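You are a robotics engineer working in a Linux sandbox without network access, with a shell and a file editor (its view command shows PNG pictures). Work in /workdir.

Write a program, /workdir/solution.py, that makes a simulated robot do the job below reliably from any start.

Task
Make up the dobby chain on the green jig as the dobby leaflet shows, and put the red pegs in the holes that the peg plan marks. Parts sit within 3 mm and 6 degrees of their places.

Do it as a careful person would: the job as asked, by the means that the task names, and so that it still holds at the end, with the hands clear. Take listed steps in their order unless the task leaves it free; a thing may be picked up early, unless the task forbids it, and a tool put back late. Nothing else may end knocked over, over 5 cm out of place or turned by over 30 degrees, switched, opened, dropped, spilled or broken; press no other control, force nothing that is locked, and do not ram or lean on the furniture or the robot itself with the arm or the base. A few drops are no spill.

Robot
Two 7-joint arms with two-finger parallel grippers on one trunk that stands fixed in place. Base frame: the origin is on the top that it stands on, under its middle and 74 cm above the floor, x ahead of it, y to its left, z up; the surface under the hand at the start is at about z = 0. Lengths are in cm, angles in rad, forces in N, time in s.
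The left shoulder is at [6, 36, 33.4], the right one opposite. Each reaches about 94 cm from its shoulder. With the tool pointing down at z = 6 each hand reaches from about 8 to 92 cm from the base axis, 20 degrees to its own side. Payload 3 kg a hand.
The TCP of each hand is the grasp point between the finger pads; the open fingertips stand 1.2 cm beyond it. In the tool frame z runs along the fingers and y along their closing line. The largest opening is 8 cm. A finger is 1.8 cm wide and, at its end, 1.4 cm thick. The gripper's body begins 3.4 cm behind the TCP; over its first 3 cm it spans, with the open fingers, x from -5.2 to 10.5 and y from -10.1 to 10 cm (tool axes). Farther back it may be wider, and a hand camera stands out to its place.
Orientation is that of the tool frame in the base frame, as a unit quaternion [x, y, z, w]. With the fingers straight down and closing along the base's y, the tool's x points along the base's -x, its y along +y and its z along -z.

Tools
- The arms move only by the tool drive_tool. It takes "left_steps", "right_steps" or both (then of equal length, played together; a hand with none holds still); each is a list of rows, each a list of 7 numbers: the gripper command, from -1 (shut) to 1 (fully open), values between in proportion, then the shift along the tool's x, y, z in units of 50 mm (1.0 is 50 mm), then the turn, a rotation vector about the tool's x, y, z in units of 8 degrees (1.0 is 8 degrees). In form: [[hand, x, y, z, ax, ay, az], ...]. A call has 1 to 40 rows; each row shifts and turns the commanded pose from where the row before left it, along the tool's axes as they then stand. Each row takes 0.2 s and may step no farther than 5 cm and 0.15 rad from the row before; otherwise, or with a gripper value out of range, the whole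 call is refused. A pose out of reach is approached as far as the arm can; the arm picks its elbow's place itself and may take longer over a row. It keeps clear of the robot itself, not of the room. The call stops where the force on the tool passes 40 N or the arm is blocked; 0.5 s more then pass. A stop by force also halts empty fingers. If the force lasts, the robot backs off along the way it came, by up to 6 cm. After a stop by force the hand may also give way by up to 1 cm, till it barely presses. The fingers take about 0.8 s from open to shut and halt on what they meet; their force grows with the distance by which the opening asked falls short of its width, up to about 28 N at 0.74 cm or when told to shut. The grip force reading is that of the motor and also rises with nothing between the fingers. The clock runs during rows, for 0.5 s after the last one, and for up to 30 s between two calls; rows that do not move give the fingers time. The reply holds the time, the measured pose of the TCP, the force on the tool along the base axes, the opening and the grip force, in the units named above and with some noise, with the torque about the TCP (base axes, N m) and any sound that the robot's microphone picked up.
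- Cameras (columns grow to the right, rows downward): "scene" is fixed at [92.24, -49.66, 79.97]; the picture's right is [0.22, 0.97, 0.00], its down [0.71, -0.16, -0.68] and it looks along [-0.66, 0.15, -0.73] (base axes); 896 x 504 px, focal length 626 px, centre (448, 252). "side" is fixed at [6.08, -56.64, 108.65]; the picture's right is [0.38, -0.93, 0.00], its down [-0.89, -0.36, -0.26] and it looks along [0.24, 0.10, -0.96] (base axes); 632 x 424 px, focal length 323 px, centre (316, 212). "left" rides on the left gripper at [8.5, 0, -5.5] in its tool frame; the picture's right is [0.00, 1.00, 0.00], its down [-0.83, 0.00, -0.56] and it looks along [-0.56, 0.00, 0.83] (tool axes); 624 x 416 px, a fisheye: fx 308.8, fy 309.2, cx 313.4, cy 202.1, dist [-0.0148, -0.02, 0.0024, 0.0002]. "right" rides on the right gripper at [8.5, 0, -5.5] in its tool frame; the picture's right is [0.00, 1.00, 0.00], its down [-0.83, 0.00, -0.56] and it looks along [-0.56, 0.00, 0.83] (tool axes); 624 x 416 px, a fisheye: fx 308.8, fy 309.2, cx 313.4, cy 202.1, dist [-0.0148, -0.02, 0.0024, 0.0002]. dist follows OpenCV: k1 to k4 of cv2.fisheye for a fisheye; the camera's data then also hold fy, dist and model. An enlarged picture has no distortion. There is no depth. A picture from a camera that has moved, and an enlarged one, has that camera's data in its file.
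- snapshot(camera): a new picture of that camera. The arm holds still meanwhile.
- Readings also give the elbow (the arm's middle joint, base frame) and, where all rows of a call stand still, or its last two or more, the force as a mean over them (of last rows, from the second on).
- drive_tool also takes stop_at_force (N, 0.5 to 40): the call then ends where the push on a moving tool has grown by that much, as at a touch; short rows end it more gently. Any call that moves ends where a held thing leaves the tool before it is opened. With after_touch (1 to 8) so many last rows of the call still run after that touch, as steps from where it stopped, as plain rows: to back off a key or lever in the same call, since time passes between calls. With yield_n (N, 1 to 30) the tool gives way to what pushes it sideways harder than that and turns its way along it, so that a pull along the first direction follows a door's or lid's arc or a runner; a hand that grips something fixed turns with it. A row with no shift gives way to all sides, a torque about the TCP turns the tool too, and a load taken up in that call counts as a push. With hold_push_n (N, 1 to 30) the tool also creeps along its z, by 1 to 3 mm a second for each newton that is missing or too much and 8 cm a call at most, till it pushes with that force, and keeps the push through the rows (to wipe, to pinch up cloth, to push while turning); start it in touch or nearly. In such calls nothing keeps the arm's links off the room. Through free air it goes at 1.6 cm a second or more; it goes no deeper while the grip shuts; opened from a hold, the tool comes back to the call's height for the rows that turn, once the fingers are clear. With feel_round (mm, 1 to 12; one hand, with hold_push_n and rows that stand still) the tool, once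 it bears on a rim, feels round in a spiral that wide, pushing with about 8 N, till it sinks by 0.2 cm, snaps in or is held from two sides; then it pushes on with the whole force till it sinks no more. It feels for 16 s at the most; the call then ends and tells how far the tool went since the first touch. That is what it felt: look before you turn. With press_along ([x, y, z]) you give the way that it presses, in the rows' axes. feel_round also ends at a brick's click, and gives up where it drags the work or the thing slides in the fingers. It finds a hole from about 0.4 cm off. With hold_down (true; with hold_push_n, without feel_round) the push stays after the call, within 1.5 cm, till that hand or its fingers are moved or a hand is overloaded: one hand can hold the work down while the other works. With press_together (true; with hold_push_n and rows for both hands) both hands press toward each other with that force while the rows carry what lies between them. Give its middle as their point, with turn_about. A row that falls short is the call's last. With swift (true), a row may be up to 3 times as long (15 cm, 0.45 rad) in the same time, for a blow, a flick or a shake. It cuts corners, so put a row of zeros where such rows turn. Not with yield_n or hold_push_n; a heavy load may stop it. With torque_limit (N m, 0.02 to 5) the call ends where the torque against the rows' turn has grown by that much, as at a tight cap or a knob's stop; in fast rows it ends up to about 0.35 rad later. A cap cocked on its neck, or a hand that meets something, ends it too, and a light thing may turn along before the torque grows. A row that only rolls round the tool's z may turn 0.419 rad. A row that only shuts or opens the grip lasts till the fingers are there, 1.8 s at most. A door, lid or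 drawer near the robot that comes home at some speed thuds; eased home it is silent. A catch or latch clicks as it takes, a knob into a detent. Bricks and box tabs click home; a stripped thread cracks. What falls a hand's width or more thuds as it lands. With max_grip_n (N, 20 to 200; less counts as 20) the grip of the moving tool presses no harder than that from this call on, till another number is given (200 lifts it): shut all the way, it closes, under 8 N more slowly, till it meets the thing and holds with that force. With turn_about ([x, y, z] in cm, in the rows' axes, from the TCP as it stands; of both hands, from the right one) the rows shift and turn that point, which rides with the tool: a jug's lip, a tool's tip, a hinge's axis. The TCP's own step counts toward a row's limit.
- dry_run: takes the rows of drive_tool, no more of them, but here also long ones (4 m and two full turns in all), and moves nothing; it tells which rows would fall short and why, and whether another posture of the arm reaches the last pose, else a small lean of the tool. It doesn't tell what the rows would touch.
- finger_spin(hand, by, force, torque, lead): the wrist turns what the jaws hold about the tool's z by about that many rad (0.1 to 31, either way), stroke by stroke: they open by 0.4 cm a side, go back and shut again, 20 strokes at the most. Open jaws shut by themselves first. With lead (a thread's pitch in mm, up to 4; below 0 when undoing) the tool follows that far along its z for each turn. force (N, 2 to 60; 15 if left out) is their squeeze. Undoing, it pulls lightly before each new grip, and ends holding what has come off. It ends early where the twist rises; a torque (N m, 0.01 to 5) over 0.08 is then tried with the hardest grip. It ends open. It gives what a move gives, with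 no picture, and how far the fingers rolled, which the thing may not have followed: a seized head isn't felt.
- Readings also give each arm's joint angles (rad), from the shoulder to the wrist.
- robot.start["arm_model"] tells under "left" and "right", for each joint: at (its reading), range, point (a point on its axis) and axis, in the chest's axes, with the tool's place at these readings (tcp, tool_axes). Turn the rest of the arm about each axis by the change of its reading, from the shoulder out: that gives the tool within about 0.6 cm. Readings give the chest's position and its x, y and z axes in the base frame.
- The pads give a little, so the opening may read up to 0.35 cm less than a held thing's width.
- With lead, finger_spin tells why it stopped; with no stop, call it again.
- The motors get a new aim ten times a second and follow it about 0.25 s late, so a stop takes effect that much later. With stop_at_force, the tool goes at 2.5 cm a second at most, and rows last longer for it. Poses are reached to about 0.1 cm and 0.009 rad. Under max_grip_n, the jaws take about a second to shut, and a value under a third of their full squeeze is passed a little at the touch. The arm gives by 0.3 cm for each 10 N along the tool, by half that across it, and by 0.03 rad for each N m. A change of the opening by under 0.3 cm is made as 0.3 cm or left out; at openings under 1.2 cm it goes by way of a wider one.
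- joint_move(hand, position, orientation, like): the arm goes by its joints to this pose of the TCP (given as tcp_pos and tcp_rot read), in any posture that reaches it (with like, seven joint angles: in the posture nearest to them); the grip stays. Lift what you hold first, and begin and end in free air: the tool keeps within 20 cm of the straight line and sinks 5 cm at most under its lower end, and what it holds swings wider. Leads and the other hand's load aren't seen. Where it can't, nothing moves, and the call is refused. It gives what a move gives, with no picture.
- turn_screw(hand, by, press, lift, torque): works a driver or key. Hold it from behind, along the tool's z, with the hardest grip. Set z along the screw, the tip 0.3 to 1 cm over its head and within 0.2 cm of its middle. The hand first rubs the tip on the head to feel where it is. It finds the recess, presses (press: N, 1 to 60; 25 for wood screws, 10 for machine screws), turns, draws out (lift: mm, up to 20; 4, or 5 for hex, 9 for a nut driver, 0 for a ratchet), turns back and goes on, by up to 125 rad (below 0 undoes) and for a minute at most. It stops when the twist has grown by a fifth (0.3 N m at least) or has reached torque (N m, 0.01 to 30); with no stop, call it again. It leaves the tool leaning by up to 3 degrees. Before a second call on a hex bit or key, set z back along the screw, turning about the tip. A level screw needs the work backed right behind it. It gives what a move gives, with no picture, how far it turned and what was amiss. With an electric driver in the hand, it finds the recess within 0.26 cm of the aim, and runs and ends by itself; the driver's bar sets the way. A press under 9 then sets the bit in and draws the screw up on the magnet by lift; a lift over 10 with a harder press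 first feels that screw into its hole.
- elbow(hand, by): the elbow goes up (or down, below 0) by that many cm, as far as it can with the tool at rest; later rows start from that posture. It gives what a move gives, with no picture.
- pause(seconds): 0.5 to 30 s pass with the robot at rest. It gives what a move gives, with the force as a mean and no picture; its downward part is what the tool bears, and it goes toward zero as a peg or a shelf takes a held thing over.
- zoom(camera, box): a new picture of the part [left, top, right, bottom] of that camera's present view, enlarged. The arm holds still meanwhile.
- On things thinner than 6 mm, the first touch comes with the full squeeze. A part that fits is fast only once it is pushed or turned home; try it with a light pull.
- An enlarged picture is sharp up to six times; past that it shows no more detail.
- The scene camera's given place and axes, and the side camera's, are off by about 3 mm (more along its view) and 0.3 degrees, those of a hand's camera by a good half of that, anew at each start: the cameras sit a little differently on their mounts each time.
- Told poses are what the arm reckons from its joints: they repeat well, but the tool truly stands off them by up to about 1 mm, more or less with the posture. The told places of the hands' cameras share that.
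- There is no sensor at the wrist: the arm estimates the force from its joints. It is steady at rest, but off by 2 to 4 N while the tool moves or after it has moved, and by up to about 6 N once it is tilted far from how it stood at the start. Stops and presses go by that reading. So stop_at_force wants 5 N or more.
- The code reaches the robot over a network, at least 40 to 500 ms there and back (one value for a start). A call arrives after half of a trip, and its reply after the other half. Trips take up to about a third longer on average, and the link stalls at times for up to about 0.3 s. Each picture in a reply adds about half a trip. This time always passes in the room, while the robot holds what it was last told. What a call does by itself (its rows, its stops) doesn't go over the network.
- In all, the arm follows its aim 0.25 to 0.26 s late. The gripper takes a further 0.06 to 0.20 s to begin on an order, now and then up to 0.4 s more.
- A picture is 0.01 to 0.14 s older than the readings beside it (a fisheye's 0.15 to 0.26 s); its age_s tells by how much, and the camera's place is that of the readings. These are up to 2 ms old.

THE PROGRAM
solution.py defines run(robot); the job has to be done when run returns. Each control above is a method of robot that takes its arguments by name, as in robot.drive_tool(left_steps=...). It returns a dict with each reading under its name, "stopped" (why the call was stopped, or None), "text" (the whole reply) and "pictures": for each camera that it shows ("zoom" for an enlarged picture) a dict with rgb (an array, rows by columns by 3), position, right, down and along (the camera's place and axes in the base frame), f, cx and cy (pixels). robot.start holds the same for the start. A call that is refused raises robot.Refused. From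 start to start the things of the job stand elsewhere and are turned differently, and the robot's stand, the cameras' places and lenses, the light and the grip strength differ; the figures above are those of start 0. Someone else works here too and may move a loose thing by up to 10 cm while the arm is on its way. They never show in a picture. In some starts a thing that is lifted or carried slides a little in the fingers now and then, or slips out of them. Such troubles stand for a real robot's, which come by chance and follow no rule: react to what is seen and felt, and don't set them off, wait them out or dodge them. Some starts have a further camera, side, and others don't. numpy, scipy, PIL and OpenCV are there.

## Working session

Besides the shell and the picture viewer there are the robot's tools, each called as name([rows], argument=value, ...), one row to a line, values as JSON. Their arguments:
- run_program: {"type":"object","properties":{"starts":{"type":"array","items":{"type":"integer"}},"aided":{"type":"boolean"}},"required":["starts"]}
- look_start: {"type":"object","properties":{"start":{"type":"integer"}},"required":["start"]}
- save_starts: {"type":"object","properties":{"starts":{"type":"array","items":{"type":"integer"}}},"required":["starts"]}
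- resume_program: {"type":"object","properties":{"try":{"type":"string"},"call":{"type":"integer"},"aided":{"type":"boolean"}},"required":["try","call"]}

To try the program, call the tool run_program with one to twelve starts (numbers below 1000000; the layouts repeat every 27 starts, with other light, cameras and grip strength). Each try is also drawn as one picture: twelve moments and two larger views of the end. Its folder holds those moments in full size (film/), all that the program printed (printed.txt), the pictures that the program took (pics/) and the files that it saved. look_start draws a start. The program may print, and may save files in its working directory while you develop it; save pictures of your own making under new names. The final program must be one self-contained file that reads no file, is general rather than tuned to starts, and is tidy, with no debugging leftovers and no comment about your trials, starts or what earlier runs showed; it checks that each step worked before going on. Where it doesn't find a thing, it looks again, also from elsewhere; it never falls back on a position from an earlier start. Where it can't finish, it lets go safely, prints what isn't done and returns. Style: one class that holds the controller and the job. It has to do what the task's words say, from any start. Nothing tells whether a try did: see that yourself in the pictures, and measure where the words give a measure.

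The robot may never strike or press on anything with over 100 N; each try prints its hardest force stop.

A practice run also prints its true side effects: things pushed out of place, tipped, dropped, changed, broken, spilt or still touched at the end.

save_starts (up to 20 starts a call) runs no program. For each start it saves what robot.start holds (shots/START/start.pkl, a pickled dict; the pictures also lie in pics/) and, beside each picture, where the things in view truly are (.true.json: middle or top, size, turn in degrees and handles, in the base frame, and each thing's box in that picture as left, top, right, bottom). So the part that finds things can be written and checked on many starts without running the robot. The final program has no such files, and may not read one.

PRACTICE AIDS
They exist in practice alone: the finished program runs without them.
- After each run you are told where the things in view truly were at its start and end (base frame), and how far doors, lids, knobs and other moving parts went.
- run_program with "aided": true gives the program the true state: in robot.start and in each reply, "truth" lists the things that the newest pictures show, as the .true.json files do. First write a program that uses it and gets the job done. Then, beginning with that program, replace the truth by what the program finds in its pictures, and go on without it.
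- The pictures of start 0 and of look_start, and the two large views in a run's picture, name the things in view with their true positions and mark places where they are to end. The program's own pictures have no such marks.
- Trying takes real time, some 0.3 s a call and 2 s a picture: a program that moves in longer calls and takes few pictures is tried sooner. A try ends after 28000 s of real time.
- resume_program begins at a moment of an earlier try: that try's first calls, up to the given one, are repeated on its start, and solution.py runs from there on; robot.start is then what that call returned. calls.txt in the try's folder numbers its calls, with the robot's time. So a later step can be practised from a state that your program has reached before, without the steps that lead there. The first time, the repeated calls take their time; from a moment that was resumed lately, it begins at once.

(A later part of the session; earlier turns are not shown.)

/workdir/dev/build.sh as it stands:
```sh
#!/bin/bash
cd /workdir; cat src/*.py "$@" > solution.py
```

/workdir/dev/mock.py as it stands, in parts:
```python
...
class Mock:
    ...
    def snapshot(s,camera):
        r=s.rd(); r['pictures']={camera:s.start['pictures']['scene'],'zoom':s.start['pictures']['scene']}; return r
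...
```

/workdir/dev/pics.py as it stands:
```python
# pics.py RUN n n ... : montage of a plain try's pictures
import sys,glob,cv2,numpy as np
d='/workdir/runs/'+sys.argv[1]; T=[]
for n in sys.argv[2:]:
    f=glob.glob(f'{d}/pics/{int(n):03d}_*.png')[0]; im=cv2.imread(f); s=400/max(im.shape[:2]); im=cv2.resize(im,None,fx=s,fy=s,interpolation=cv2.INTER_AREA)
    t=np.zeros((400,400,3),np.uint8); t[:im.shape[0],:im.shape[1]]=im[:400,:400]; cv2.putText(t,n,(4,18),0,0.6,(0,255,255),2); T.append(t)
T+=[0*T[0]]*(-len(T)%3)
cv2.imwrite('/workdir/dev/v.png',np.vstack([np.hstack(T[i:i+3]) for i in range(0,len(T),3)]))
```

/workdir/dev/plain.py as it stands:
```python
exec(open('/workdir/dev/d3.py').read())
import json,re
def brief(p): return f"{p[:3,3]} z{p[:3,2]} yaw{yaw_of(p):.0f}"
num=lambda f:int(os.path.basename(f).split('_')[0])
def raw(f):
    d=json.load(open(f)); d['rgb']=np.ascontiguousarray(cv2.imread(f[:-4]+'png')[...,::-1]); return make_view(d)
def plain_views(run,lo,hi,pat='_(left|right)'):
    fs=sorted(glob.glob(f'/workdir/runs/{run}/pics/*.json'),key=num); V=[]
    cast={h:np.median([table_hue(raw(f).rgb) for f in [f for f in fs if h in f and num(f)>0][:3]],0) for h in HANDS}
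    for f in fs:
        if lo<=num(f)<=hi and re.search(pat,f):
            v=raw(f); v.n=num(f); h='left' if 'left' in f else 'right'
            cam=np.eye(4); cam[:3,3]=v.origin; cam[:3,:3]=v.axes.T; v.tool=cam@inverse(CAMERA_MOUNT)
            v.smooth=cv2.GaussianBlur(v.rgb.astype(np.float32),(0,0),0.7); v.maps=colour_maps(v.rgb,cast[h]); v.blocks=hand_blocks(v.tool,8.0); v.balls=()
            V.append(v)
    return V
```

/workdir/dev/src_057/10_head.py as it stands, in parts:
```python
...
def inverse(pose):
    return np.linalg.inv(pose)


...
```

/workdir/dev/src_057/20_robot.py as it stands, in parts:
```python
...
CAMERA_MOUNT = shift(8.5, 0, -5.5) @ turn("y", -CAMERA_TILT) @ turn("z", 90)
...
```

run_program(starts=[157,158,159,163,164,165,166,171,173,178,179,180])

```text
start 157: the program ran to its end; ended at 1565 s after 881 calls; force stops 0; side effects: none; picture: runs/057_start157/film.png
truly, at the start (base frame, cm): dobby lag middle [14.2, 17.9, 0.9], turned 49.0 degrees; dobby lag middle [40.2, 29.4, 0.9], turned 10.0 degrees; dobby lag middle [27.4, 37.6, 0.9], turned 0.0 degrees; dobby lag middle [35.5, 44.3, 0.9], turned -2.0 degrees; brass link middle [9.7, -0.7, 1.1], turned -33.0 degrees; brass link middle [11.8, -10.8, 1.1], turned -31.0 degrees; brass link middle [45.1, -32.5, 1.1], turned 11.0 degrees; brass link middle [28.9, -37.9, 1.1], turned -129.0 degrees; brass link middle [16.8, -7.2, 1.1], turned -10.0 degrees; brass link middle [46.2, -22.5, 1.1], turned 138.0 degrees; dobby peg middle [27.9, -8.3, 1.8], turned -116.0 degrees; dobby peg middle [14.0, 3.1, 1.8], turned -176.0 degrees; dobby peg middle [14.2, -0.1, 1.8], turned 31.0 degrees; dobby peg middle [47.4, -0.2, 1.8], turned 135.0 degrees; dobby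 peg middle [50.3, -3.6, 1.8], turned 16.0 degrees; dobby peg middle [19.4, -31.5, 1.8], turned 131.0 degrees
truly, at the end (base frame, cm): dobby lag middle [35.7, 7.0, 2.7], turned 90.0 degrees; dobby lag middle [40.1, 7.0, 2.7], turned 90.0 degrees; dobby lag middle [26.9, 7.0, 2.7], turned -90.0 degrees; dobby lag middle [31.3, 7.0, 2.7], turned -90.0 degrees; brass link middle [37.9, -2.6, 3.4], turned -90.0 degrees; brass link middle [29.1, 16.6, 3.4], turned 91.0 degrees; brass link middle [33.5, -2.6, 3.4], turned 89.0 degrees; brass link middle [29.1, -2.5, 3.4], turned -89.0 degrees; brass link middle [33.4, 16.5, 3.4], turned 88.0 degrees; brass link middle [37.8, 16.6, 3.4], turned 90.0 degrees; dobby peg middle [40.0, 14.0, 4.0], turned -86.0 degrees; dobby peg middle [31.3, 11.2, 4.0], turned 169.0 degrees; dobby peg middle [26.9, 14.1, 4.0], turned 158.0 degrees; dobby peg middle [35.7, 8.4, 4.0], turned 120.0 degrees; dobby peg middle [31.3, 8.5, 4.0], turned -29.0 degrees; dobby peg middle [35.6, 0.0, 4.0], turned -109.0 degrees
Setback: a peg is no longer where it was seen.
The chain is made up and pegged.

start 158: the program ran to its end; ended at 1502 s after 799 calls; force stops 0; side effects: none; picture: runs/057_start158/film.png
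truly, at the start (base frame, cm): dobby lag middle [38.7, 20.6, 0.9], turned 6.0 degrees; dobby lag middle [33.4, 26.5, 0.9], turned 2.0 degrees; dobby lag middle [37.7, 32.6, 0.9], turned -4.0 degrees; dobby lag middle [32.8, 40.4, 0.9], turned 5.0 degrees; brass link middle [15.0, 0.9, 1.1], turned -162.0 degrees; brass link middle [14.5, -10.4, 1.1], turned -92.0 degrees; brass link middle [15.3, -25.5, 1.1], turned 161.0 degrees; brass link middle [33.0, -44.1, 1.1], turned -5.0 degrees; brass link middle [47.0, -30.3, 1.1], turned 112.0 degrees; brass link middle [47.8, -7.8, 1.1], turned 159.0 degrees; dobby peg middle [47.4, -13.5, 1.8], turned -70.0 degrees; dobby peg middle [43.3, -10.8, 1.8], turned 85.0 degrees; dobby peg middle [16.6, -7.0, 1.8], turned -13.0 degrees; dobby peg middle [37.6, -42.7, 1.8], turned -160.0 degrees; dobby peg middle [39.6, 16.8, 0.6], turned 178.0 degrees; dobby peg middle [45.1, -0.9, 1.8], turned 133.0 degrees
truly, at the end (base frame, cm): dobby lag middle [26.9, 2.0, 2.7], turned 90.0 degrees; dobby lag middle [35.7, 2.0, 2.7], turned 90.0 degrees; dobby lag middle [40.1, 2.0, 2.7], turned 90.0 degrees; dobby lag middle [31.3, 2.0, 2.7], turned -90.0 degrees; brass link middle [29.0, -7.6, 3.4], turned -88.0 degrees; brass link middle [37.9, 11.6, 3.4], turned -90.0 degrees; brass link middle [33.5, -7.6, 3.4], turned -90.0 degrees; brass link middle [33.5, 11.6, 3.4], turned 90.0 degrees; brass link middle [29.1, 11.6, 3.4], turned 90.0 degrees; brass link middle [37.8, -7.7, 3.4], turned 90.0 degrees; dobby peg middle [35.7, 3.3, 4.0], turned -70.0 degrees; dobby peg middle [35.7, 0.5, 4.0], turned 73.0 degrees; dobby peg middle [26.8, -2.2, 4.0], turned 2.0 degrees; dobby peg middle [35.7, -5.1, 4.0], turned -100.0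 degrees; dobby peg middle [40.0, 9.0, 4.0], turned 47.0 degrees; dobby peg middle [31.3, 3.4, 4.0], turned 118.0 degrees
The chain is made up and pegged.

start 159: the program ran to its end; ended at 1671 s after 1005 calls; force stops 1, the hardest at 40 N; side effects: none; picture: runs/057_start159/film.png
truly, at the start (base frame, cm): dobby lag middle [20.6, 24.6, 0.9], turned -170.0 degrees; dobby lag middle [32.8, 31.6, 0.9], turned -5.0 degrees; dobby lag middle [31.7, 38.1, 0.9], turned 0.0 degrees; dobby lag middle [29.4, 43.8, 0.9], turned -6.0 degrees; brass link middle [47.7, -2.6, 1.1], turned -87.0 degrees; brass link middle [25.5, -38.1, 1.1], turned -177.0 degrees; brass link middle [16.4, -3.9, 1.1], turned 107.0 degrees; brass link middle [17.0, -12.3, 1.1], turned 32.0 degrees; brass link middle [37.6, -42.4, 1.1], turned 44.0 degrees; brass link middle [17.2, -20.4, 1.1], turned -154.0 degrees; dobby peg middle [21.1, 9.1, 1.8], turned -52.0 degrees; dobby peg middle [18.4, 16.2, 0.6], turned 95.0 degrees; dobby peg middle [32.6, -35.2, 1.8], turned 144.0 degrees; dobby peg middle [19.1, 12.9, 1.8], turned 105.0 degrees; dobby peg middle [47.0, 12.9, 1.8], turned 30.0 degrees; dobby peg middle [43.9, 4.4, 1.8], turned 47.0 degrees
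truly, at the end (base frame, cm): dobby lag middle [31.3, 7.0, 2.7], turned -90.0 degrees; dobby lag middle [40.1, 7.0, 2.7], turned -90.0 degrees; dobby lag middle [35.7, 7.0, 2.7], turned -90.0 degrees; dobby lag middle [26.9, 7.0, 2.7], turned -90.0 degrees; brass link middle [29.1, -2.6, 3.4], turned -91.0 degrees; brass link middle [29.1, 16.6, 3.4], turned 89.0 degrees; brass link middle [33.5, -2.6, 3.4], turned 90.0 degrees; brass link middle [33.5, 16.6, 3.4], turned 90.0 degrees; brass link middle [37.9, -2.5, 3.4], turned 90.0 degrees; brass link middle [37.9, 16.7, 3.4], turned 91.0 degrees; dobby peg middle [40.2, 14.0, 4.0], turned -22.0 degrees; dobby peg middle [26.9, 14.0, 4.0], turned -32.0 degrees; dobby peg middle [35.7, 0.0, 4.0], turned 174.0 degrees; dobby peg middle [26.9, 11.2, 4.0], turned 90.0 degrees; dobby peg middle [35.7, 5.6, 4.0], turned 15.0 degrees; dobby peg middle [26.9, 2.8, 4.0], turned 17.0 degrees
Setback: the right hand closed on 0.0 cm instead of a link.
Setback: the right hand was stopped on its way.
Setback: the right hand was stopped on its way.
The chain is made up and pegged.

start 163: the program ran to its end; ended at 1741 s after 1066 calls; force stops 0; side effects: none; picture: runs/057_start163/film.png
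truly, at the start (base frame, cm): dobby lag middle [28.5, 24.2, 0.9], turned 10.0 degrees; dobby lag middle [32.4, 31.6, 0.9], turned 6.0 degrees; dobby lag middle [33.5, 37.2, 0.9], turned 0.0 degrees; dobby lag middle [23.6, 43.2, 0.9], turned -175.0 degrees; brass link middle [19.8, -2.4, 0.6], turned 32.0 degrees; brass link middle [27.0, -37.1, 1.1], turned -58.0 degrees; brass link middle [30.9, -32.5, 1.1], turned -94.0 degrees; brass link middle [31.5, -7.4, 0.6], turned 29.0 degrees; brass link middle [50.9, -24.3, 1.1], turned -41.0 degrees; brass link middle [51.0, -4.8, 1.1], turned 179.0 degrees; dobby peg middle [41.7, -7.8, 0.6], turned -4.0 degrees; dobby peg middle [44.3, 1.0, 1.8], turned -56.0 degrees; dobby peg middle [15.1, 6.9, 1.8], turned 131.0 degrees; dobby peg middle [8.4, -8.8, 1.8], turned 136.0 degrees; dobby peg middle [16.4, -5.6, 1.8], turned 104.0 degrees; dobby peg middle [47.1, 4.7, 1.8], turned -4.0 degrees
truly, at the end (base frame, cm): dobby lag middle [40.1, 7.0, 2.7], turned 90.0 degrees; dobby lag middle [35.7, 7.1, 2.7], turned -90.0 degrees; dobby lag middle [26.9, 7.0, 2.7], turned -90.0 degrees; dobby lag middle [31.3, 7.0, 2.7], turned -90.0 degrees; brass link middle [29.1, 16.6, 3.4], turned 89.0 degrees; brass link middle [37.9, -2.6, 3.4], turned 90.0 degrees; brass link middle [29.1, -2.6, 3.4], turned -89.0 degrees; brass link middle [33.5, 16.6, 3.4], turned -89.0 degrees; brass link middle [33.5, -2.6, 3.4], turned -90.0 degrees; brass link middle [37.9, 16.7, 3.4], turned -90.0 degrees; dobby peg middle [35.8, 0.1, 4.0], turned -164.0 degrees; dobby peg middle [40.0, 5.6, 4.0], turned -102.0 degrees; dobby peg middle [26.9, 14.1, 4.0], turned 118.0 degrees; dobby peg middle [35.7, 5.6, 4.0], turned -58.0 degrees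; dobby peg middle [40.1, 14.0, 4.0], turned 125.0 degrees; dobby peg middle [26.9, 2.9, 4.0], turned -49.0 degrees
Setback: the left arm was stopped on its way.
Setback: the right hand was stopped on its way.
The chain is made up and pegged.

start 164: the program ran to its end; ended at 1407 s after 794 calls; force stops 0; side effects: none; picture: runs/057_start164/film.png
truly, at the start (base frame, cm): dobby lag middle [34.3, 24.9, 0.9], turned 0.0 degrees; dobby lag middle [33.3, 29.9, 0.9], turned 0.0 degrees; dobby lag middle [35.8, 34.6, 0.9], turned -2.0 degrees; dobby lag middle [22.6, 43.3, 0.9], turned -171.0 degrees; brass link middle [36.8, -42.0, 1.1], turned 138.0 degrees; brass link middle [49.7, -19.1, 1.1], turned 1.0 degrees; brass link middle [31.1, -34.7, 1.1], turned 148.0 degrees; brass link middle [6.7, -13.2, 1.1], turned -36.0 degrees; brass link middle [26.0, -39.8, 1.1], turned -21.0 degrees; brass link middle [43.5, -7.4, 1.1], turned 65.0 degrees; dobby peg middle [12.1, -23.0, 1.8], turned 84.0 degrees; dobby peg middle [9.8, 2.4, 1.8], turned 73.0 degrees; dobby peg middle [21.4, 13.1, 1.8], turned -164.0 degrees; dobby peg middle [25.2, -34.2, 1.8], turned 26.0 degrees; dobby peg middle [20.5, -8.6, 1.8], turned 140.0 degrees; dobby peg middle [48.6, 1.0, 1.8], turned -43.0 degrees
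truly, at the end (base frame, cm): dobby lag middle [35.7, 7.0, 2.7], turned -90.0 degrees; dobby lag middle [31.3, 7.0, 2.7], turned 90.0 degrees; dobby lag middle [40.1, 7.0, 2.7], turned -90.0 degrees; dobby lag middle [26.9, 7.0, 2.7], turned 90.0 degrees; brass link middle [33.4, 16.6, 3.4], turned 90.0 degrees; brass link middle [29.1, 16.6, 3.4], turned 89.0 degrees; brass link middle [33.5, -2.6, 3.4], turned -89.0 degrees; brass link middle [29.1, -2.6, 3.4], turned 90.0 degrees; brass link middle [38.0, -2.6, 3.4], turned 89.0 degrees; brass link middle [37.9, 16.7, 3.4], turned 89.0 degrees; dobby peg middle [35.7, 0.1, 4.0], turned 165.0 degrees; dobby peg middle [26.9, 2.9, 4.0], turned 71.0 degrees; dobby peg middle [40.2, 5.6, 4.0], turned 166.0 degrees; dobby peg middle [40.1, 14.0, 4.0], turned 60.0 degrees; dobby peg middle [31.3, 8.4, 4.0], turned 142.0 degrees; dobby peg middle [31.3, 11.2, 4.0], turned -13.0 degrees
The chain is made up and pegged.

start 165: the program ran to its end; ended at 1261 s after 844 calls; force stops 0; side effects: none; picture: runs/057_start165/film.png
truly, at the start (base frame, cm): dobby lag middle [27.5, 29.4, 0.9], turned 167.0 degrees; dobby lag middle [31.2, 36.4, 0.9], turned 1.0 degrees; dobby lag middle [32.5, 41.4, 0.9], turned -3.0 degrees; dobby lag middle [26.3, 48.4, 0.9], turned 0.0 degrees; brass link middle [24.0, -34.8, 1.1], turned -106.0 degrees; brass link middle [13.0, -13.3, 1.1], turned 16.0 degrees; brass link middle [30.7, -31.8, 1.1], turned -173.0 degrees; brass link middle [40.1, 0.5, 1.1], turned -83.0 degrees; brass link middle [42.6, -31.3, 1.1], turned 48.0 degrees; brass link middle [45.1, 4.3, 1.1], turned 176.0 degrees; dobby peg middle [34.2, -15.6, 0.6], turned -78.0 degrees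; dobby peg middle [43.2, 20.7, 1.8], turned -147.0 degrees; dobby peg middle [32.6, -3.9, 1.8], turned 19.0 degrees; dobby peg middle [10.3, -20.4, 1.8], turned -2.0 degrees; dobby peg middle [40.9, 15.1, 0.6], turned 85.0 degrees; dobby peg middle [16.3, 11.1, 1.8], turned -14.0 degrees
truly, at the end (base frame, cm): dobby lag middle [35.1, 12.0, 2.7], turned 90.0 degrees; dobby lag middle [30.7, 12.0, 2.7], turned -90.0 degrees; dobby lag middle [26.3, 12.0, 2.7], turned -90.0 degrees; dobby lag middle [21.9, 12.0, 2.7], turned -90.0 degrees; brass link middle [32.9, 2.3, 3.4], turned -89.0 degrees; brass link middle [24.1, 2.4, 3.4], turned 90.0 degrees; brass link middle [28.5, 21.7, 3.4], turned 88.0 degrees; brass link middle [28.5, 2.4, 3.4], turned -91.0 degrees; brass link middle [24.1, 21.7, 3.4], turned 90.0 degrees; brass link middle [32.9, 21.5, 3.4], turned -89.0 degrees; dobby peg middle [26.3, 13.5, 4.0], turned -178.0 degrees; dobby peg middle [21.9, 7.9, 4.0], turned 167.0 degrees; dobby peg middle [30.7, 10.5, 4.0], turned 34.0 degrees; dobby peg middle [35.1, 10.6, 4.0], turned 28.0 degrees; dobby peg middle [26.3, 16.3, 4.0], turned 45.0 degrees; dobby peg middle [22.0, 16.3, 4.0], turned -13.0 degrees
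The chain is made up and pegged.

start 166: the program ran to its end; ended at 1524 s after 946 calls; force stops 0; side effects: none; picture: runs/057_start166/film.png
truly, at the start (base frame, cm): dobby lag middle [47.2, -34.9, 0.9], turned 98.0 degrees; dobby lag middle [39.8, -12.3, 0.9], turned 23.0 degrees; dobby lag middle [33.5, -2.8, 0.9], turned 0.0 degrees; dobby lag middle [10.9, -11.2, 0.9], turned 177.0 degrees; brass link middle [24.9, -76.5, 1.1], turned -173.0 degrees; brass link middle [13.8, -54.1, 1.1], turned 86.0 degrees; brass link middle [37.0, -75.6, 1.1], turned -114.0 degrees; brass link middle [18.6, -44.6, 1.1], turned -154.0 degrees; brass link middle [46.5, -74.0, 1.1], turned 137.0 degrees; brass link middle [37.1, -49.0, 1.1], turned 92.0 degrees; dobby peg middle [13.7, -66.4, 1.8], turned 50.0 degrees; dobby peg middle [25.4, -48.7, 1.8], turned -92.0 degrees; dobby peg middle [17.0, -22.9, 1.8], turned 76.0 degrees; dobby peg middle [20.5, -24.2, 1.8], turned -105.0 degrees; dobby peg middle [46.4, -62.7, 1.8], turned -48.0 degrees; dobby peg middle [30.5, -73.9, 1.8], turned -123.0 degrees
truly, at the end (base frame, cm): dobby lag middle [35.7, -33.0, 2.7], turned 90.0 degrees; dobby lag middle [40.1, -33.0, 2.7], turned 90.0 degrees; dobby lag middle [31.3, -33.0, 2.7], turned -90.0 degrees; dobby lag middle [26.9, -33.0, 2.7], turned -90.0 degrees; brass link middle [33.5, -42.6, 3.4], turned -90.0 degrees; brass link middle [38.0, -23.4, 3.4], turned 92.0 degrees; brass link middle [29.1, -23.4, 3.4], turned -91.0 degrees; brass link middle [38.0, -42.7, 3.4], turned -89.0 degrees; brass link middle [33.5, -23.5, 3.4], turned 90.0 degrees; brass link middle [29.1, -42.6, 3.4], turned -91.0 degrees; dobby peg middle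 [40.2, -34.4, 4.0], turned 125.0 degrees; dobby peg middle [35.8, -34.4, 4.0], turned 29.0 degrees; dobby peg middle [40.2, -26.0, 4.0], turned 136.0 degrees; dobby peg middle [27.0, -26.0, 4.0], turned -89.0 degrees; dobby peg middle [26.9, -37.2, 4.0], turned -66.0 degrees; dobby peg middle [31.3, -31.7, 4.0], turned -123.0 degrees
Setback: the left hand was stopped on its way.
The chain is made up and pegged.

start 171: the program ran to its end; ended at 1687 s after 926 calls; force stops 0; side effects: none; picture: runs/057_start171/film.png
truly, at the start (base frame, cm): dobby lag middle [22.8, -16.3, 0.9], turned 20.0 degrees; dobby lag middle [37.6, -7.2, 0.9], turned 0.0 degrees; dobby lag middle [33.5, -2.8, 0.9], turned 0.0 degrees; dobby lag middle [31.6, 5.4, 0.9], turned 2.0 degrees; brass link middle [46.1, -40.4, 1.1], turned -19.0 degrees; brass link middle [49.8, -68.8, 1.1], turned -9.0 degrees; brass link middle [31.8, -75.3, 1.1], turned 7.0 degrees; brass link middle [33.5, -49.4, 1.1], turned 54.0 degrees; brass link middle [23.7, -59.6, 1.1], turned 88.0 degrees; brass link middle [44.7, -46.7, 1.1], turned 127.0 degrees; dobby peg middle [13.6, -53.4, 1.8], turned 3.0 degrees; dobby peg middle [13.9, -49.1, 1.8], turned -36.0 degrees; dobby peg middle [35.4, -79.9, 1.8], turned -42.0 degrees; dobby peg middle [28.5, -46.2, 1.8], turned -23.0 degrees; dobby peg middle [49.8, -43.8, 1.8], turned 6.0 degrees; dobby peg middle [25.9, -76.1, 1.8], turned 128.0 degrees
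truly, at the end (base frame, cm): dobby lag middle [35.7, -33.0, 2.7], turned 90.0 degrees; dobby lag middle [31.3, -33.0, 2.7], turned -90.0 degrees; dobby lag middle [40.1, -33.0, 2.7], turned 90.0 degrees; dobby lag middle [26.9, -33.0, 2.7], turned -90.0 degrees; brass link middle [33.5, -42.6, 3.4], turned 89.0 degrees; brass link middle [38.0, -42.7, 3.4], turned 90.0 degrees; brass link middle [37.9, -23.4, 3.4], turned 90.0 degrees; brass link middle [29.1, -23.4, 3.4], turned 89.0 degrees; brass link middle [29.1, -42.6, 3.4], turned -91.0 degrees; brass link middle [33.5, -23.4, 3.4], turned 89.0 degrees; dobby peg middle [40.2, -34.4, 4.0], turned 63.0 degrees; dobby peg middle [31.2, -28.8, 4.0], turned 69.0 degrees; dobby peg middle [31.3, -31.6, 4.0], turned -57.0 degrees; dobby peg middle [40.2, -26.0, 4.0], turned 66.0 degrees; dobby peg middle [27.0, -28.7, 4.0], turned -51.0 degrees; dobby peg middle [35.7, -31.6, 4.0], turned -96.0 degrees
Setback: the left hand was stopped on its way.
Setback: a link is no longer where it was seen.
The chain is made up and pegged.

start 173: the program ran to its end; ended at 2627 s after 1275 calls; force stops 0; side effects: none; picture: runs/057_start173/film.png
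truly, at the start (base frame, cm): dobby lag middle [35.8, -23.7, 0.9], turned 5.0 degrees; dobby lag middle [34.1, -18.1, 0.9], turned 2.0 degrees; dobby lag middle [36.9, -12.5, 0.9], turned -2.0 degrees; dobby lag middle [34.2, -6.3, 0.9], turned -177.0 degrees; brass link middle [23.8, -57.2, 1.1], turned -100.0 degrees; brass link middle [45.1, -52.6, 0.6], turned -36.0 degrees; brass link middle [19.9, -56.1, 1.1], turned -97.0 degrees; brass link middle [36.8, -90.9, 1.1], turned -95.0 degrees; brass link middle [12.2, -71.5, 1.1], turned 164.0 degrees; brass link middle [14.5, -80.2, 1.1], turned 102.0 degrees; dobby peg middle [15.0, -49.6, 1.8], turned 158.0 degrees; dobby peg middle [37.1, -57.0, 1.8], turned -93.0 degrees; dobby peg middle [18.8, -31.9, 0.6], turned 87.0 degrees; dobby peg middle [16.7, -59.9, 1.8], turned -165.0 degrees; dobby peg middle [15.6, -65.3, 1.8], turned -179.0 degrees; dobby peg middle [35.8, -70.6, 1.8], turned 171.0 degrees
truly, at the end (base frame, cm): dobby lag middle [26.9, -43.0, 2.7], turned 90.0 degrees; dobby lag middle [40.1, -43.0, 2.7], turned -90.0 degrees; dobby lag middle [31.3, -43.0, 2.7], turned -90.0 degrees; dobby lag middle [35.7, -43.0, 2.7], turned 90.0 degrees; brass link middle [33.5, -52.7, 3.4], turned -91.0 degrees; brass link middle [29.1, -52.7, 3.4], turned 92.0 degrees; brass link middle [29.1, -33.5, 3.4], turned 91.0 degrees; brass link middle [33.5, -33.5, 3.4], turned -91.0 degrees; brass link middle [37.9, -33.5, 3.4], turned -89.0 degrees; brass link middle [38.0, -52.7, 3.4], turned -89.0 degrees; dobby peg middle [40.1, -36.1, 4.0], turned -115.0 degrees; dobby peg middle [35.7, -41.7, 4.0], turned -64.0 degrees; dobby peg middle [26.9, -36.0, 4.0], turned -19.0 degrees; dobby peg middle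 [35.7, -44.4, 4.0], turned -120.0 degrees; dobby peg middle [40.1, -44.4, 4.0], turned -119.0 degrees; dobby peg middle [35.7, -50.1, 4.0], turned 169.0 degrees
Setback: a lag slipped out of the right hand.
Setback: the right arm was stopped on its way.
Setback: a link is no longer where it was seen.
Setback: the left hand closed on 1.1 cm instead of a peg.
Setback: the left hand closed on 1.1 cm instead of a peg.
The chain is made up and pegged.

start 178: the program ran to its end; ended at 1241 s after 766 calls; force stops 0; side effects: none; picture: runs/057_start178/film.png
truly, at the start (base frame, cm): dobby lag middle [23.4, -17.2, 0.9], turned 22.0 degrees; dobby lag middle [32.9, -7.4, 0.9], turned 3.0 degrees; dobby lag middle [30.6, -2.3, 0.9], turned -1.0 degrees; dobby lag middle [39.3, 3.0, 0.9], turned 6.0 degrees; brass link middle [13.2, -63.7, 1.1], turned -27.0 degrees; brass link middle [27.3, -71.9, 1.1], turned 86.0 degrees; brass link middle [31.7, -77.4, 1.1], turned 159.0 degrees; brass link middle [37.6, -81.5, 1.1], turned 41.0 degrees; brass link middle [48.6, -77.3, 1.1], turned -115.0 degrees; brass link middle [4.3, -60.0, 1.1], turned 104.0 degrees; dobby peg middle [12.6, -72.6, 1.8], turned -48.0 degrees; dobby peg middle [4.7, -53.7, 1.8], turned 26.0 degrees; dobby peg middle [37.7, -47.9, 1.8], turned -164.0 degrees; dobby peg middle [46.6, -37.8, 1.8], turned 51.0 degrees; dobby peg middle [49.0, -42.9, 1.8], turned -159.0 degrees; dobby peg middle [18.7, -49.0, 1.8], turned 93.0 degrees
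truly, at the end (base frame, cm): dobby lag middle [35.7, -33.0, 2.7], turned 90.0 degrees; dobby lag middle [31.3, -33.0, 2.7], turned -90.0 degrees; dobby lag middle [26.9, -33.0, 2.7], turned -90.0 degrees; dobby lag middle [40.1, -33.0, 2.7], turned 90.0 degrees; brass link middle [38.0, -42.6, 3.4], turned 90.0 degrees; brass link middle [37.9, -23.4, 3.4], turned -91.0 degrees; brass link middle [33.5, -23.4, 3.4], turned -89.0 degrees; brass link middle [33.5, -42.7, 3.4], turned 90.0 degrees; brass link middle [29.1, -42.6, 3.4], turned -90.0 degrees; brass link middle [29.1, -23.4, 3.4], turned -90.0 degrees; dobby peg middle [26.9, -37.2, 4.0], turned -3.0 degrees; dobby peg middle [35.7, -34.4, 4.0], turned 131.0 degrees; dobby peg middle [40.0, -26.0, 4.0], turned -119.0 degrees; dobby peg middle [27.0, -28.8, 4.0], turned -24.0 degrees; dobby peg middle [35.7, -40.0, 4.0], turned -159.0 degrees; dobby peg middle [40.1, -34.5, 4.0], turned 153.0 degrees
The chain is made up and pegged.

start 179: the program ran to its end; ended at 1128 s after 806 calls; force stops 0; side effects: none; picture: runs/057_start179/film.png
truly, at the start (base frame, cm): dobby lag middle [28.2, 12.8, 0.9], turned 6.0 degrees; dobby lag middle [38.1, 20.0, 0.9], turned -174.0 degrees; dobby lag middle [38.3, 26.6, 0.9], turned 1.0 degrees; dobby lag middle [31.3, 35.7, 0.9], turned 0.0 degrees; brass link middle [12.0, -14.8, 1.1], turned -39.0 degrees; brass link middle [26.7, -45.3, 1.1], turned -152.0 degrees; brass link middle [38.4, -42.1, 0.6], turned -47.0 degrees; brass link middle [43.8, -46.2, 1.1], turned 179.0 degrees; brass link middle [41.1, -16.7, 1.1], turned -96.0 degrees; brass link middle [50.6, -48.1, 1.1], turned -72.0 degrees; dobby peg middle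 [45.0, 7.2, 1.8], turned -156.0 degrees; dobby peg middle [44.6, -4.6, 1.8], turned -170.0 degrees; dobby peg middle [43.7, -10.2, 1.8], turned 159.0 degrees; dobby peg middle [20.3, -18.9, 1.8], turned -177.0 degrees; dobby peg middle [55.8, -18.7, 1.8], turned -6.0 degrees; dobby peg middle [27.2, -17.1, 1.8], turned 107.0 degrees
truly, at the end (base frame, cm): dobby lag middle [31.3, -3.0, 2.7], turned 90.0 degrees; dobby lag middle [35.7, -3.1, 2.7], turned -90.0 degrees; dobby lag middle [40.1, -3.0, 2.7], turned 90.0 degrees; dobby lag middle [26.9, -3.1, 2.7], turned 90.0 degrees; brass link middle [33.4, 6.6, 3.4], turned 88.0 degrees; brass link middle [37.8, -12.7, 3.4], turned -90.0 degrees; brass link middle [29.2, -12.6, 3.4], turned 91.0 degrees; brass link middle [33.5, -12.6, 3.4], turned -91.0 degrees; brass link middle [29.1, 6.6, 3.4], turned -88.0 degrees; brass link middle [37.9, 6.5, 3.4], turned -91.0 degrees; dobby peg middle [31.3, 1.2, 4.0], turned 159.0 degrees; dobby peg middle [35.6, -1.7, 4.0], turned 175.0 degrees; dobby peg middle [40.1, 3.9, 4.0], turned -10.0 degrees; dobby peg middle [35.6, -4.4, 4.0], turned 57.0 degrees; dobby peg middle [35.7, -10.1, 4.0], turned 55.0 degrees; dobby peg middle [26.9, -7.3, 4.0], turned -162.0 degrees
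The chain is made up and pegged.

start 180: the program ran to its end; ended at 1366 s after 876 calls; force stops 0; side effects: none; picture: runs/057_start180/film.png
truly, at the start (base frame, cm): dobby lag middle [20.4, -6.0, 0.9], turned 175.0 degrees; dobby lag middle [34.7, 0.0, 0.9], turned 5.0 degrees; dobby lag middle [16.1, 6.2, 0.9], turned -2.0 degrees; dobby lag middle [42.5, 9.4, 0.9], turned 6.0 degrees; brass link middle [47.4, -54.7, 1.1], turned -132.0 degrees; brass link middle [45.5, -29.6, 1.1], turned -107.0 degrees; brass link middle [50.3, -66.8, 1.1], turned 95.0 degrees; brass link middle [20.8, -30.9, 1.1], turned 171.0 degrees; brass link middle [34.0, -68.5, 1.1], turned 14.0 degrees; brass link middle [4.1, -50.8, 1.1], turned 154.0 degrees; dobby peg middle [37.2, -36.4, 1.8], turned -34.0 degrees; dobby peg middle [17.3, -32.0, 0.6], turned 113.0 degrees; dobby peg middle [49.3, -35.2, 1.8], turned -119.0 degrees; dobby peg middle [21.1, -24.9, 1.8], turned 27.0 degrees; dobby peg middle [46.5, -21.1, 0.6], turned -94.0 degrees; dobby peg middle [24.6, -67.1, 1.8], turned -111.0 degrees
truly, at the end (base frame, cm): dobby lag middle [35.7, -23.0, 2.7], turned 90.0 degrees; dobby lag middle [26.9, -23.0, 2.7], turned -90.0 degrees; dobby lag middle [31.3, -22.9, 2.7], turned -90.0 degrees; dobby lag middle [40.1, -23.0, 2.7], turned 90.0 degrees; brass link middle [37.9, -13.4, 3.4], turned -90.0 degrees; brass link middle [29.1, -32.6, 3.4], turned -89.0 degrees; brass link middle [33.5, -32.6, 3.4], turned 90.0 degrees; brass link middle [29.0, -13.4, 3.4], turned -90.0 degrees; brass link middle [33.5, -13.3, 3.4], turned 91.0 degrees; brass link middle [37.9, -32.6, 3.4], turned -89.0 degrees; dobby peg middle [40.0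, -24.4, 4.0], turned -1.0 degrees; dobby peg middle [31.3, -18.8, 4.0], turned -17.0 degrees; dobby peg middle [31.3, -21.5, 4.0], turned -30.0 degrees; dobby peg middle [35.6, -21.6, 4.0], turned 60.0 degrees; dobby peg middle [26.9, -18.8, 4.0], turned -147.0 degrees; dobby peg middle [26.8, -16.0, 4.0], turned -6.0 degrees
The chain is made up and pegged.
```

```bash
cd /workdir && python3 dev/ends.py 057 && python3 - <<'EOF'
for st in (159,163,173):
    L=[l.split() for l in open(f'/workdir/runs/057_start{st}/calls.txt')]
    s='';prev=0
    for n,t,_,c in L:
        t=float(t)
        if t-prev>20: s+=f'\n[{n} {t:.0f}s] '
        s+={'drive_tool':'d','joint_move':'j','pause':'','zoom':'Z','snapshot':'S'}[c]; prev=t
    print(st,s)
EOF
```

```text
159 ddjjSjSjSjjjjSjSjSjSjSjZjSjZjSjSjSjSjSjSjjjjSjSjSjSjjSjjSjZ
[84 152s] jZjjjjjjjZjZjZjZjjjZjjZjZjZjZjZjZjZjZjZjZjZjZjZjZjZjjjjjSddddddSjjSddSddddddSjSddddddSjSddSddddddSjSddddddSjjSddSddddddSjjjjjSddddddSjjSddSddddddSjZdddddddjjdSjSjSjSjSjSjjjjSjSjSjjSjjjjjjjSjjSjjSjS
[337 564s] jZjZjZjjZddddddZjjZddZddddddZjZddddddZjZddZdddddddZjZddddddZjjZddZddddddZjjjjjjZddddddZjjZddZddddddZjZddddddZjjZddZddddddZjjjjjjZdddjdSjSjSjSjSjSjjjjSjSjSjjSjjSjjS
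[541 889s] jZjZjjjjjjZjjjZdddddjjjjdSjSjSjSjSjSjjjjSjSjSjjSjjjSjjjSjjSjjS
[621 1054s] jZjZjjjjjjZjjjZddddddZjjjjZdjjdddddjjZjjZddZddddddZjjZddddddZjjZddZddddddZjZddddddZjZddZddddddZjZddddddZjjZddZddddddZjZddddddZjjZddZddddddZjZddddddZjjZddZddddddZjjjjjdZddddddZjZddZddddddZjZddddddZjjZddZddddddZjZddddddZjZddZddddddZjjZddddddZjjjZddZddddddZjjjjjZddddddZjZddZddddddZjSjSjSjSjSjSjjjjSjSjSjjSjjSjjS
[1002 1667s] jjj
163 ddjjjSjSjSjjjjSjSjSjSjSjZjSZjSjSjSjSjSjSjjjjSjSjSjjSjjSjSjjSjSjZ
[91 159s] jZjZjZjZjZjZjZjZjjZjZjZjjjjjjZjjjjjjjZjZjZjZjZjZjZjZjZjjSddddddSjjSddSdddddddSjjjSddddddSjdjjjdSjSjSjjjjjSjSjSjjjjSjSjjSjjjSjjjjSjjjjSjjjjjSjjjjSjSjjS
[285 497s] jZjZjZjZjZjZjSddddddSjjSddSdddddddSjjjjjSddddddSjjSdddddjdSjSjSjSjSjSjjjSjSjSjjSjjjjjSjjjjSjjjSjjjjSjjjSjjjjS
[424 749s] jZjZjZjjjjjSddddddSjjSdjjdddddjjSjjjSddSddddddSjjZddddddZjjZddZddddddZjjZddddddZjjZddZdddddddZjZddddddZjjZddZddddddZjjjjjdZddddddZjjZddZdddddddZjjjjjjZddddddZjZdjjdddddjZjZddZdddddddZjZddddddZ
[655 1128s] jjjdddddjjdZjZjjZjjZddddddZjZdjdddddjjZjjZddZddddddZjjZddddddZjjZddZdddddddZjjZddddddZjjZddZddddddZjZddddddZjZddZddddddZjZddddddZjjZddZddddddZjZddddddZjjZddZdddddddZjjjjdZddddddZjZddZddddddZjZddddddZjjZddZddddddZjZddddddZjjZddZddddddZjZddddddZjjZddZddddddZjjjjjjZddddddZjZdjjdddddjZjjZddZddddddZjSjSjSjSjSjSjjjjdSjSjSjjSjjSjjjSjSjjjS
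[1064 1738s] jj
173 djSjSjSjjjjSjSjSjSjSjZjSjZjSjSjSjSjSjSjSjSjSjZ
[68 142s] jZjZjZjZjZjZjZjZjZjZjZjZjZjZjZjZjZjZjZjZjZjjjjZjZjjjjZjjZjZjZjSddddddSdjdSjSjjSjSjSjSjSjSjjSjjSjjjjSjjjjjSjjjjSjjjSjjSjjSjjjS
[239 507s] jjSddddddSjjSddSddddddSjSddddddSjjSddSddddddSjSddddddSjjjjjjjjSddSdddddddSjjjjSddddddSjjjjSddSddddddSjjZddddddZjjZddZddddddZjZddddddZjjZddZddddddZjZddddddZjdjdSjSjjSjSjSjSjSjSjjSjSjjSjjjSjjjSjjjSjjSjSjS
[490 991s] jjjZjZjZ
[501 1028s] jZddddddZjjZddZddddddZjjZddddddZjjjjjZdjjjjjdddddjZjjZddZddddddZjjjjdZjSjSjSjSjSjSjSjSjSjSjS
[617 1270s] jjZjZjZjjZddddddZjjjZdjjjdddddjjZjjZddZddddddZjjjjjdZddddddZ
[689 1442s] jjdddddjjdZjZjZjjjjjZddddddZjjjZdjdddddjjjjZjjjZddZdddddddZjjZddddddZjjjjjZddZdddddddZjZddddddZjjZddZddddddZjZddddddZjjZddZddddddZjZddddddZjZddZddddddZjZddddddZjjZddZddddddZjZddddddZjjZddZddddddZjZddddddZjjjjZddZddddddZjjZddddddZjjjZddZddddddZjjZddddddZjjjjZddZddddddZjjjjjjdZdddddddjjdSjjjjjSjSjSjSjSjSjSjSjSjjSjjSjjSjjSjjS
[1084 2212s] jjjjjZjZjjjjZjjjjZdddddddjjjdSjjjjjjSjSjSjSjSjSjSjSjSjjSjjSjjSjjS
[1167 2406s] jZjZjZjjjjjjZddddddZjZdjjdddddjjZjZddZdddddddZjjSjSjjSjSjSjSjSjSjjSjjSjjSjS
[1264 2624s] jj
```

View /workdir/dev/v.png

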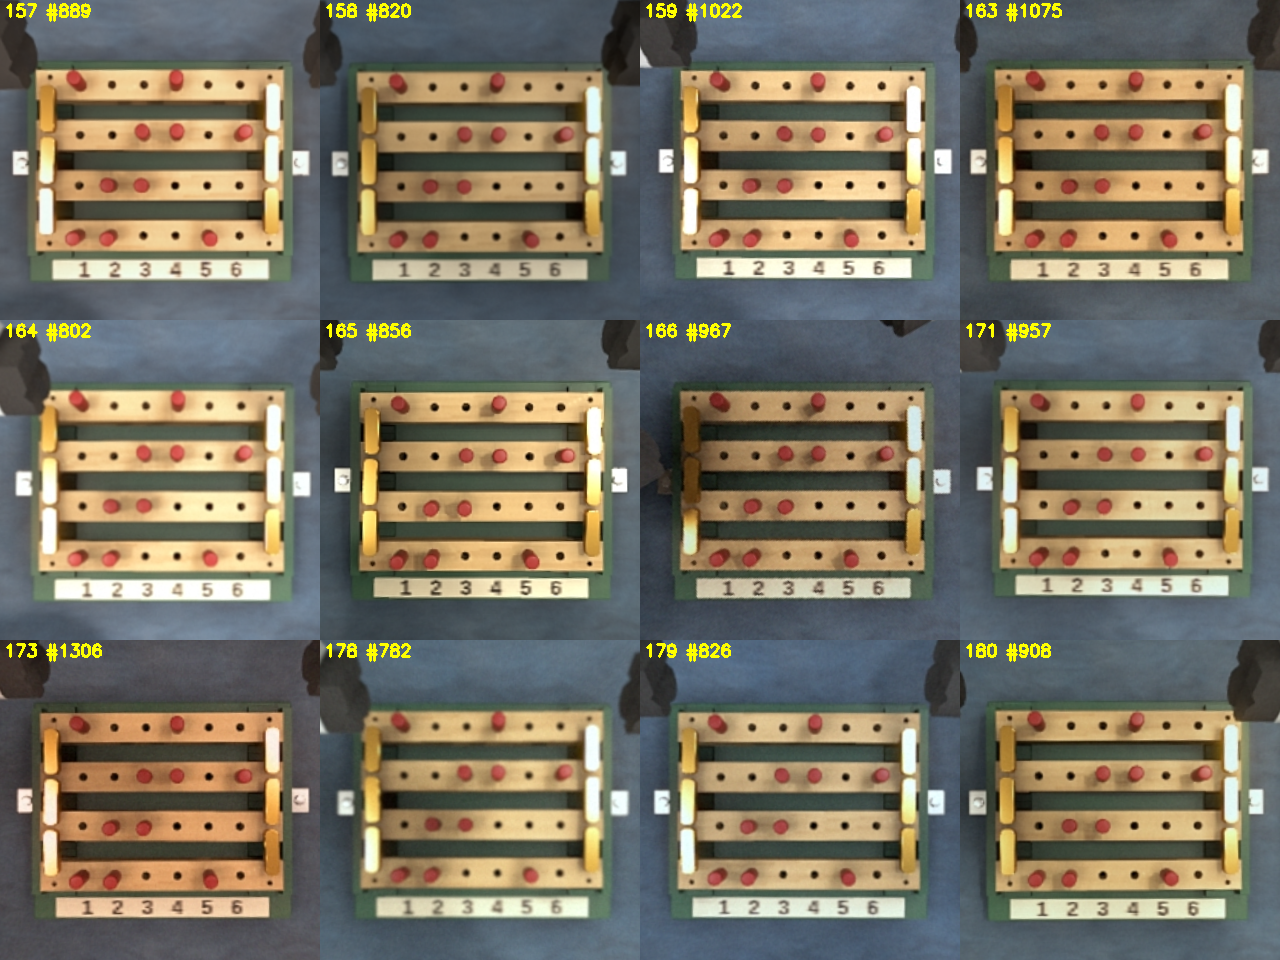

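```bash
cd /workdir && ls runs/057_start159/pics | grep png | sed 's/.png//' | sort -n | awk -F_ '$1>470 && $1<680' | tr '\n' ' '; sed -n 484,500p runs/057_start159/calls.txt | tr '\n' ';'
```

```text
471_zoom 480_zoom 488_zoom 492_zoom 496_zoom 505_zoom 508_zoom 516_zoom 520_zoom 524_zoom 532_zoom 541_zoom 548_right 551_right 554_right 557_right 560_right 563_right 570_left 573_left 576_left 580_left 584_left 588_left 592_zoom 595_zoom 603_zoom 608_zoom 621_right 624_right 627_right 630_right 633_right 636_right 642_left 645_left 648_left 653_left 658_left 663_left 667_left 671_left 675_zoom 678_zoom 484 767.7 s drive_tool;485 768.9 s pause;486 769.1 s zoom;487 773.0 s joint_move;488 775.5 s joint_move;489 778.8 s joint_move;490 781.8 s joint_move;491 783.9 s joint_move;492 785.9 s joint_move;493 787.0 s pause;494 787.1 s zoom;495 788.5 s drive_tool;496 789.8 s drive_tool;497 791.0 s drive_tool;498 793.4 s joint_move;499 794.6 s drive_tool;500 795.7 s pause;
```

```bash
cd /workdir && python3 dev/pics.py 057_start159 541 592 595 608 675 678 $(ls runs/057_start159/pics | grep png | sed 's/_.*//' | sort -n | awk '$1>678' | head -3) && python3 - <<'EOF'
exec(open('/workdir/dev/plain.py').read())
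for n in (541,608,689,691):
    for f in glob.glob(f'/workdir/runs/057_start159/pics/{n}_*.json'):
        v=raw(f); cam=np.eye(4); cam[:3,3]=v.origin; cam[:3,:3]=v.axes.T; print(n,brief(cam@inverse(CAMERA_MOUNT)))
EOF
```

```text
541 [ 25.12 -44.58  10.42] z[-0.63  0.13 -0.77] yaw168
608 [ 24.94 -44.56  10.38] z[-0.33  0.07 -0.94] yaw169
691 [ 24.81 -44.6   10.21] z[-0.  0. -1.] yaw-11
```

View /workdir/dev/v.png

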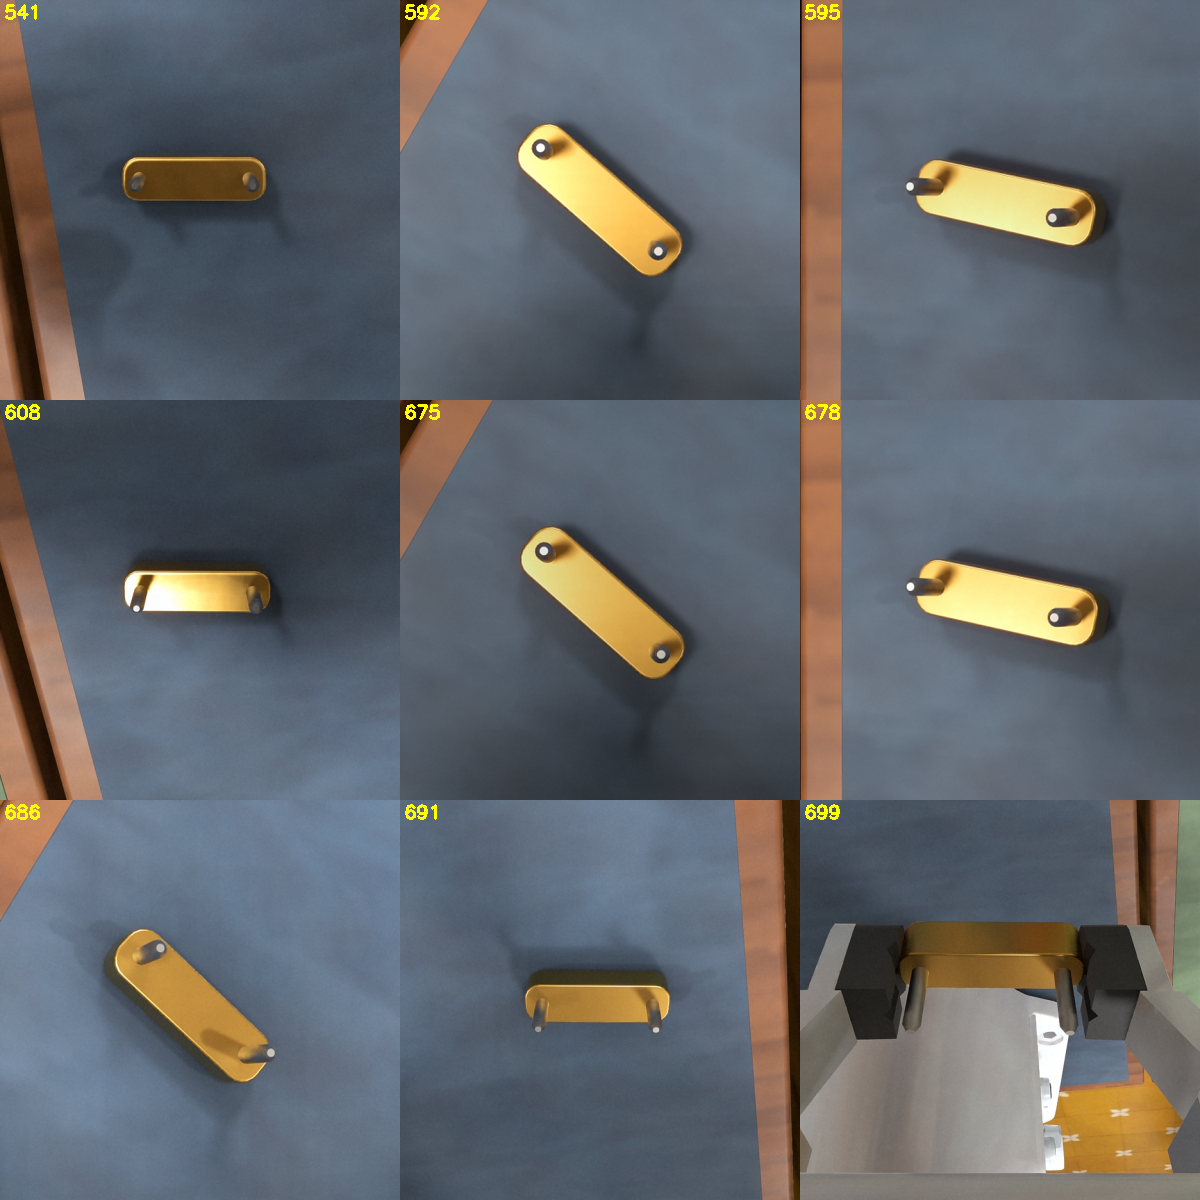

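```bash
cd /workdir && cat > dev/probe.py <<'EOF'


def run(robot):
    r = robot.start
    print(r["text"])
    robot.snapshot(camera="scene"); robot.snapshot(camera="right"); robot.snapshot(camera="left")
EOF
dev/build.sh dev/probe.py
```

```text
(no output)
```

resume_program(try="057_start159", call=496)

```text
start 159: the program ran to its end; ended at 790 s after 3 calls; force stops 1, the hardest at 40 N; side effects: none; picture: runs/058_start159/film.png
truly, at the start (base frame, cm): dobby lag middle [20.6, 24.6, 0.9], turned -170.0 degrees; dobby lag middle [32.8, 31.6, 0.9], turned -5.0 degrees; dobby lag middle [31.7, 38.1, 0.9], turned 0.0 degrees; dobby lag middle [29.4, 43.8, 0.9], turned -6.0 degrees; brass link middle [47.7, -2.6, 1.1], turned -87.0 degrees; brass link middle [25.5, -38.1, 1.1], turned -177.0 degrees; brass link middle [16.4, -3.9, 1.1], turned 107.0 degrees; brass link middle [17.0, -12.3, 1.1], turned 32.0 degrees; brass link middle [37.6, -42.4, 1.1], turned 44.0 degrees; brass link middle [17.2, -20.4, 1.1], turned -154.0 degrees; dobby peg middle [21.1, 9.1, 1.8], turned -52.0 degrees; dobby peg middle [18.4, 16.2, 0.6], turned 95.0 degrees; dobby peg middle [32.6, -35.2, 1.8], turned 144.0 degrees; dobby peg middle [19.1, 12.9, 1.8], turned 105.0 degrees; dobby peg middle [47.0, 12.9, 1.8], turned 30.0 degrees; dobby peg middle [43.9, 4.4, 1.8], turned 47.0 degrees
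truly, at the end (base frame, cm): dobby lag middle [31.3, 7.0, 2.7], turned -90.0 degrees; dobby lag middle [40.1, 7.0, 2.7], turned -90.0 degrees; dobby lag middle [35.7, 7.0, 2.7], turned -90.0 degrees; dobby lag middle [26.9, 7.0, 2.7], turned -90.0 degrees; brass link middle [29.1, -2.6, 3.4], turned -93.0 degrees; brass link middle [24.8, -44.6, 1.1], turned -11.0 degrees; brass link middle [33.4, -2.7, 3.4], turned 90.0 degrees; brass link middle [33.5, 16.5, 3.4], turned 90.0 degrees; brass link middle [37.9, -2.6, 3.4], turned 91.0 degrees; brass link middle [37.9, 16.6, 3.4], turned 92.0 degrees; dobby peg middle [21.1, 9.1, 1.8], turned -52.0 degrees; dobby peg middle [18.4, 16.2, 0.6], turned 95.0 degrees; dobby peg middle [32.6, -35.2, 1.8], turned 144.0 degrees; dobby peg middle [19.1, 12.9, 1.8], turned 105.0 degrees; dobby peg middle [47.0, 12.9, 1.8], turned 30.0 degrees; dobby peg middle [43.9, 4.4, 1.8], turned 47.0 degrees
time: 789.8
left_tcp_pos: [9.09, 79.13, 36.92]
left_tcp_rot: [0.0, 1.0, 0.019, 0.003]
left_contact_force: [1.3, -0.7, -2.0]
left_wrist_torque: [-0.04, 0.2, 0.02]
left_width: 7.99
left_grasp_force: 0.1
left_joint angles: [-1.532, -0.401, 0.028, 2.4, 0.017, 1.103, -1.513]
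left_elbow: [5.99, 31.31, 65.69]
right_tcp_pos: [25.15, -44.58, 6.19]
right_tcp_rot: [0.093, 0.934, 0.035, -0.343]
right_contact_force: [3.5, -0.9, -0.3]
right_wrist_torque: [0.07, 0.25, 0.01]
right_width: 5.2
right_grasp_force: 0.0
right_joint angles: [-0.318, 0.122, -0.037, 2.827, -0.12, 0.894, -0.047]
right_elbow: [17.3, -40.1, 63.81]
right joints allow a turn about the tool's z of: [2.094, -3.665]
chest position: [0.01, -0.01, 33.4]
chest axes: [[1.0, 0.0, 0.0], [0.0, 1.0, 0.0], [0.0, 0.0, 1.0]]
stops so far: 1, the hardest at 40 N
stopped in row 2 (right hand): the force on the tool passed its limit at 40 N (the readings are from after the stop); the commanded pose is now the measured one
```

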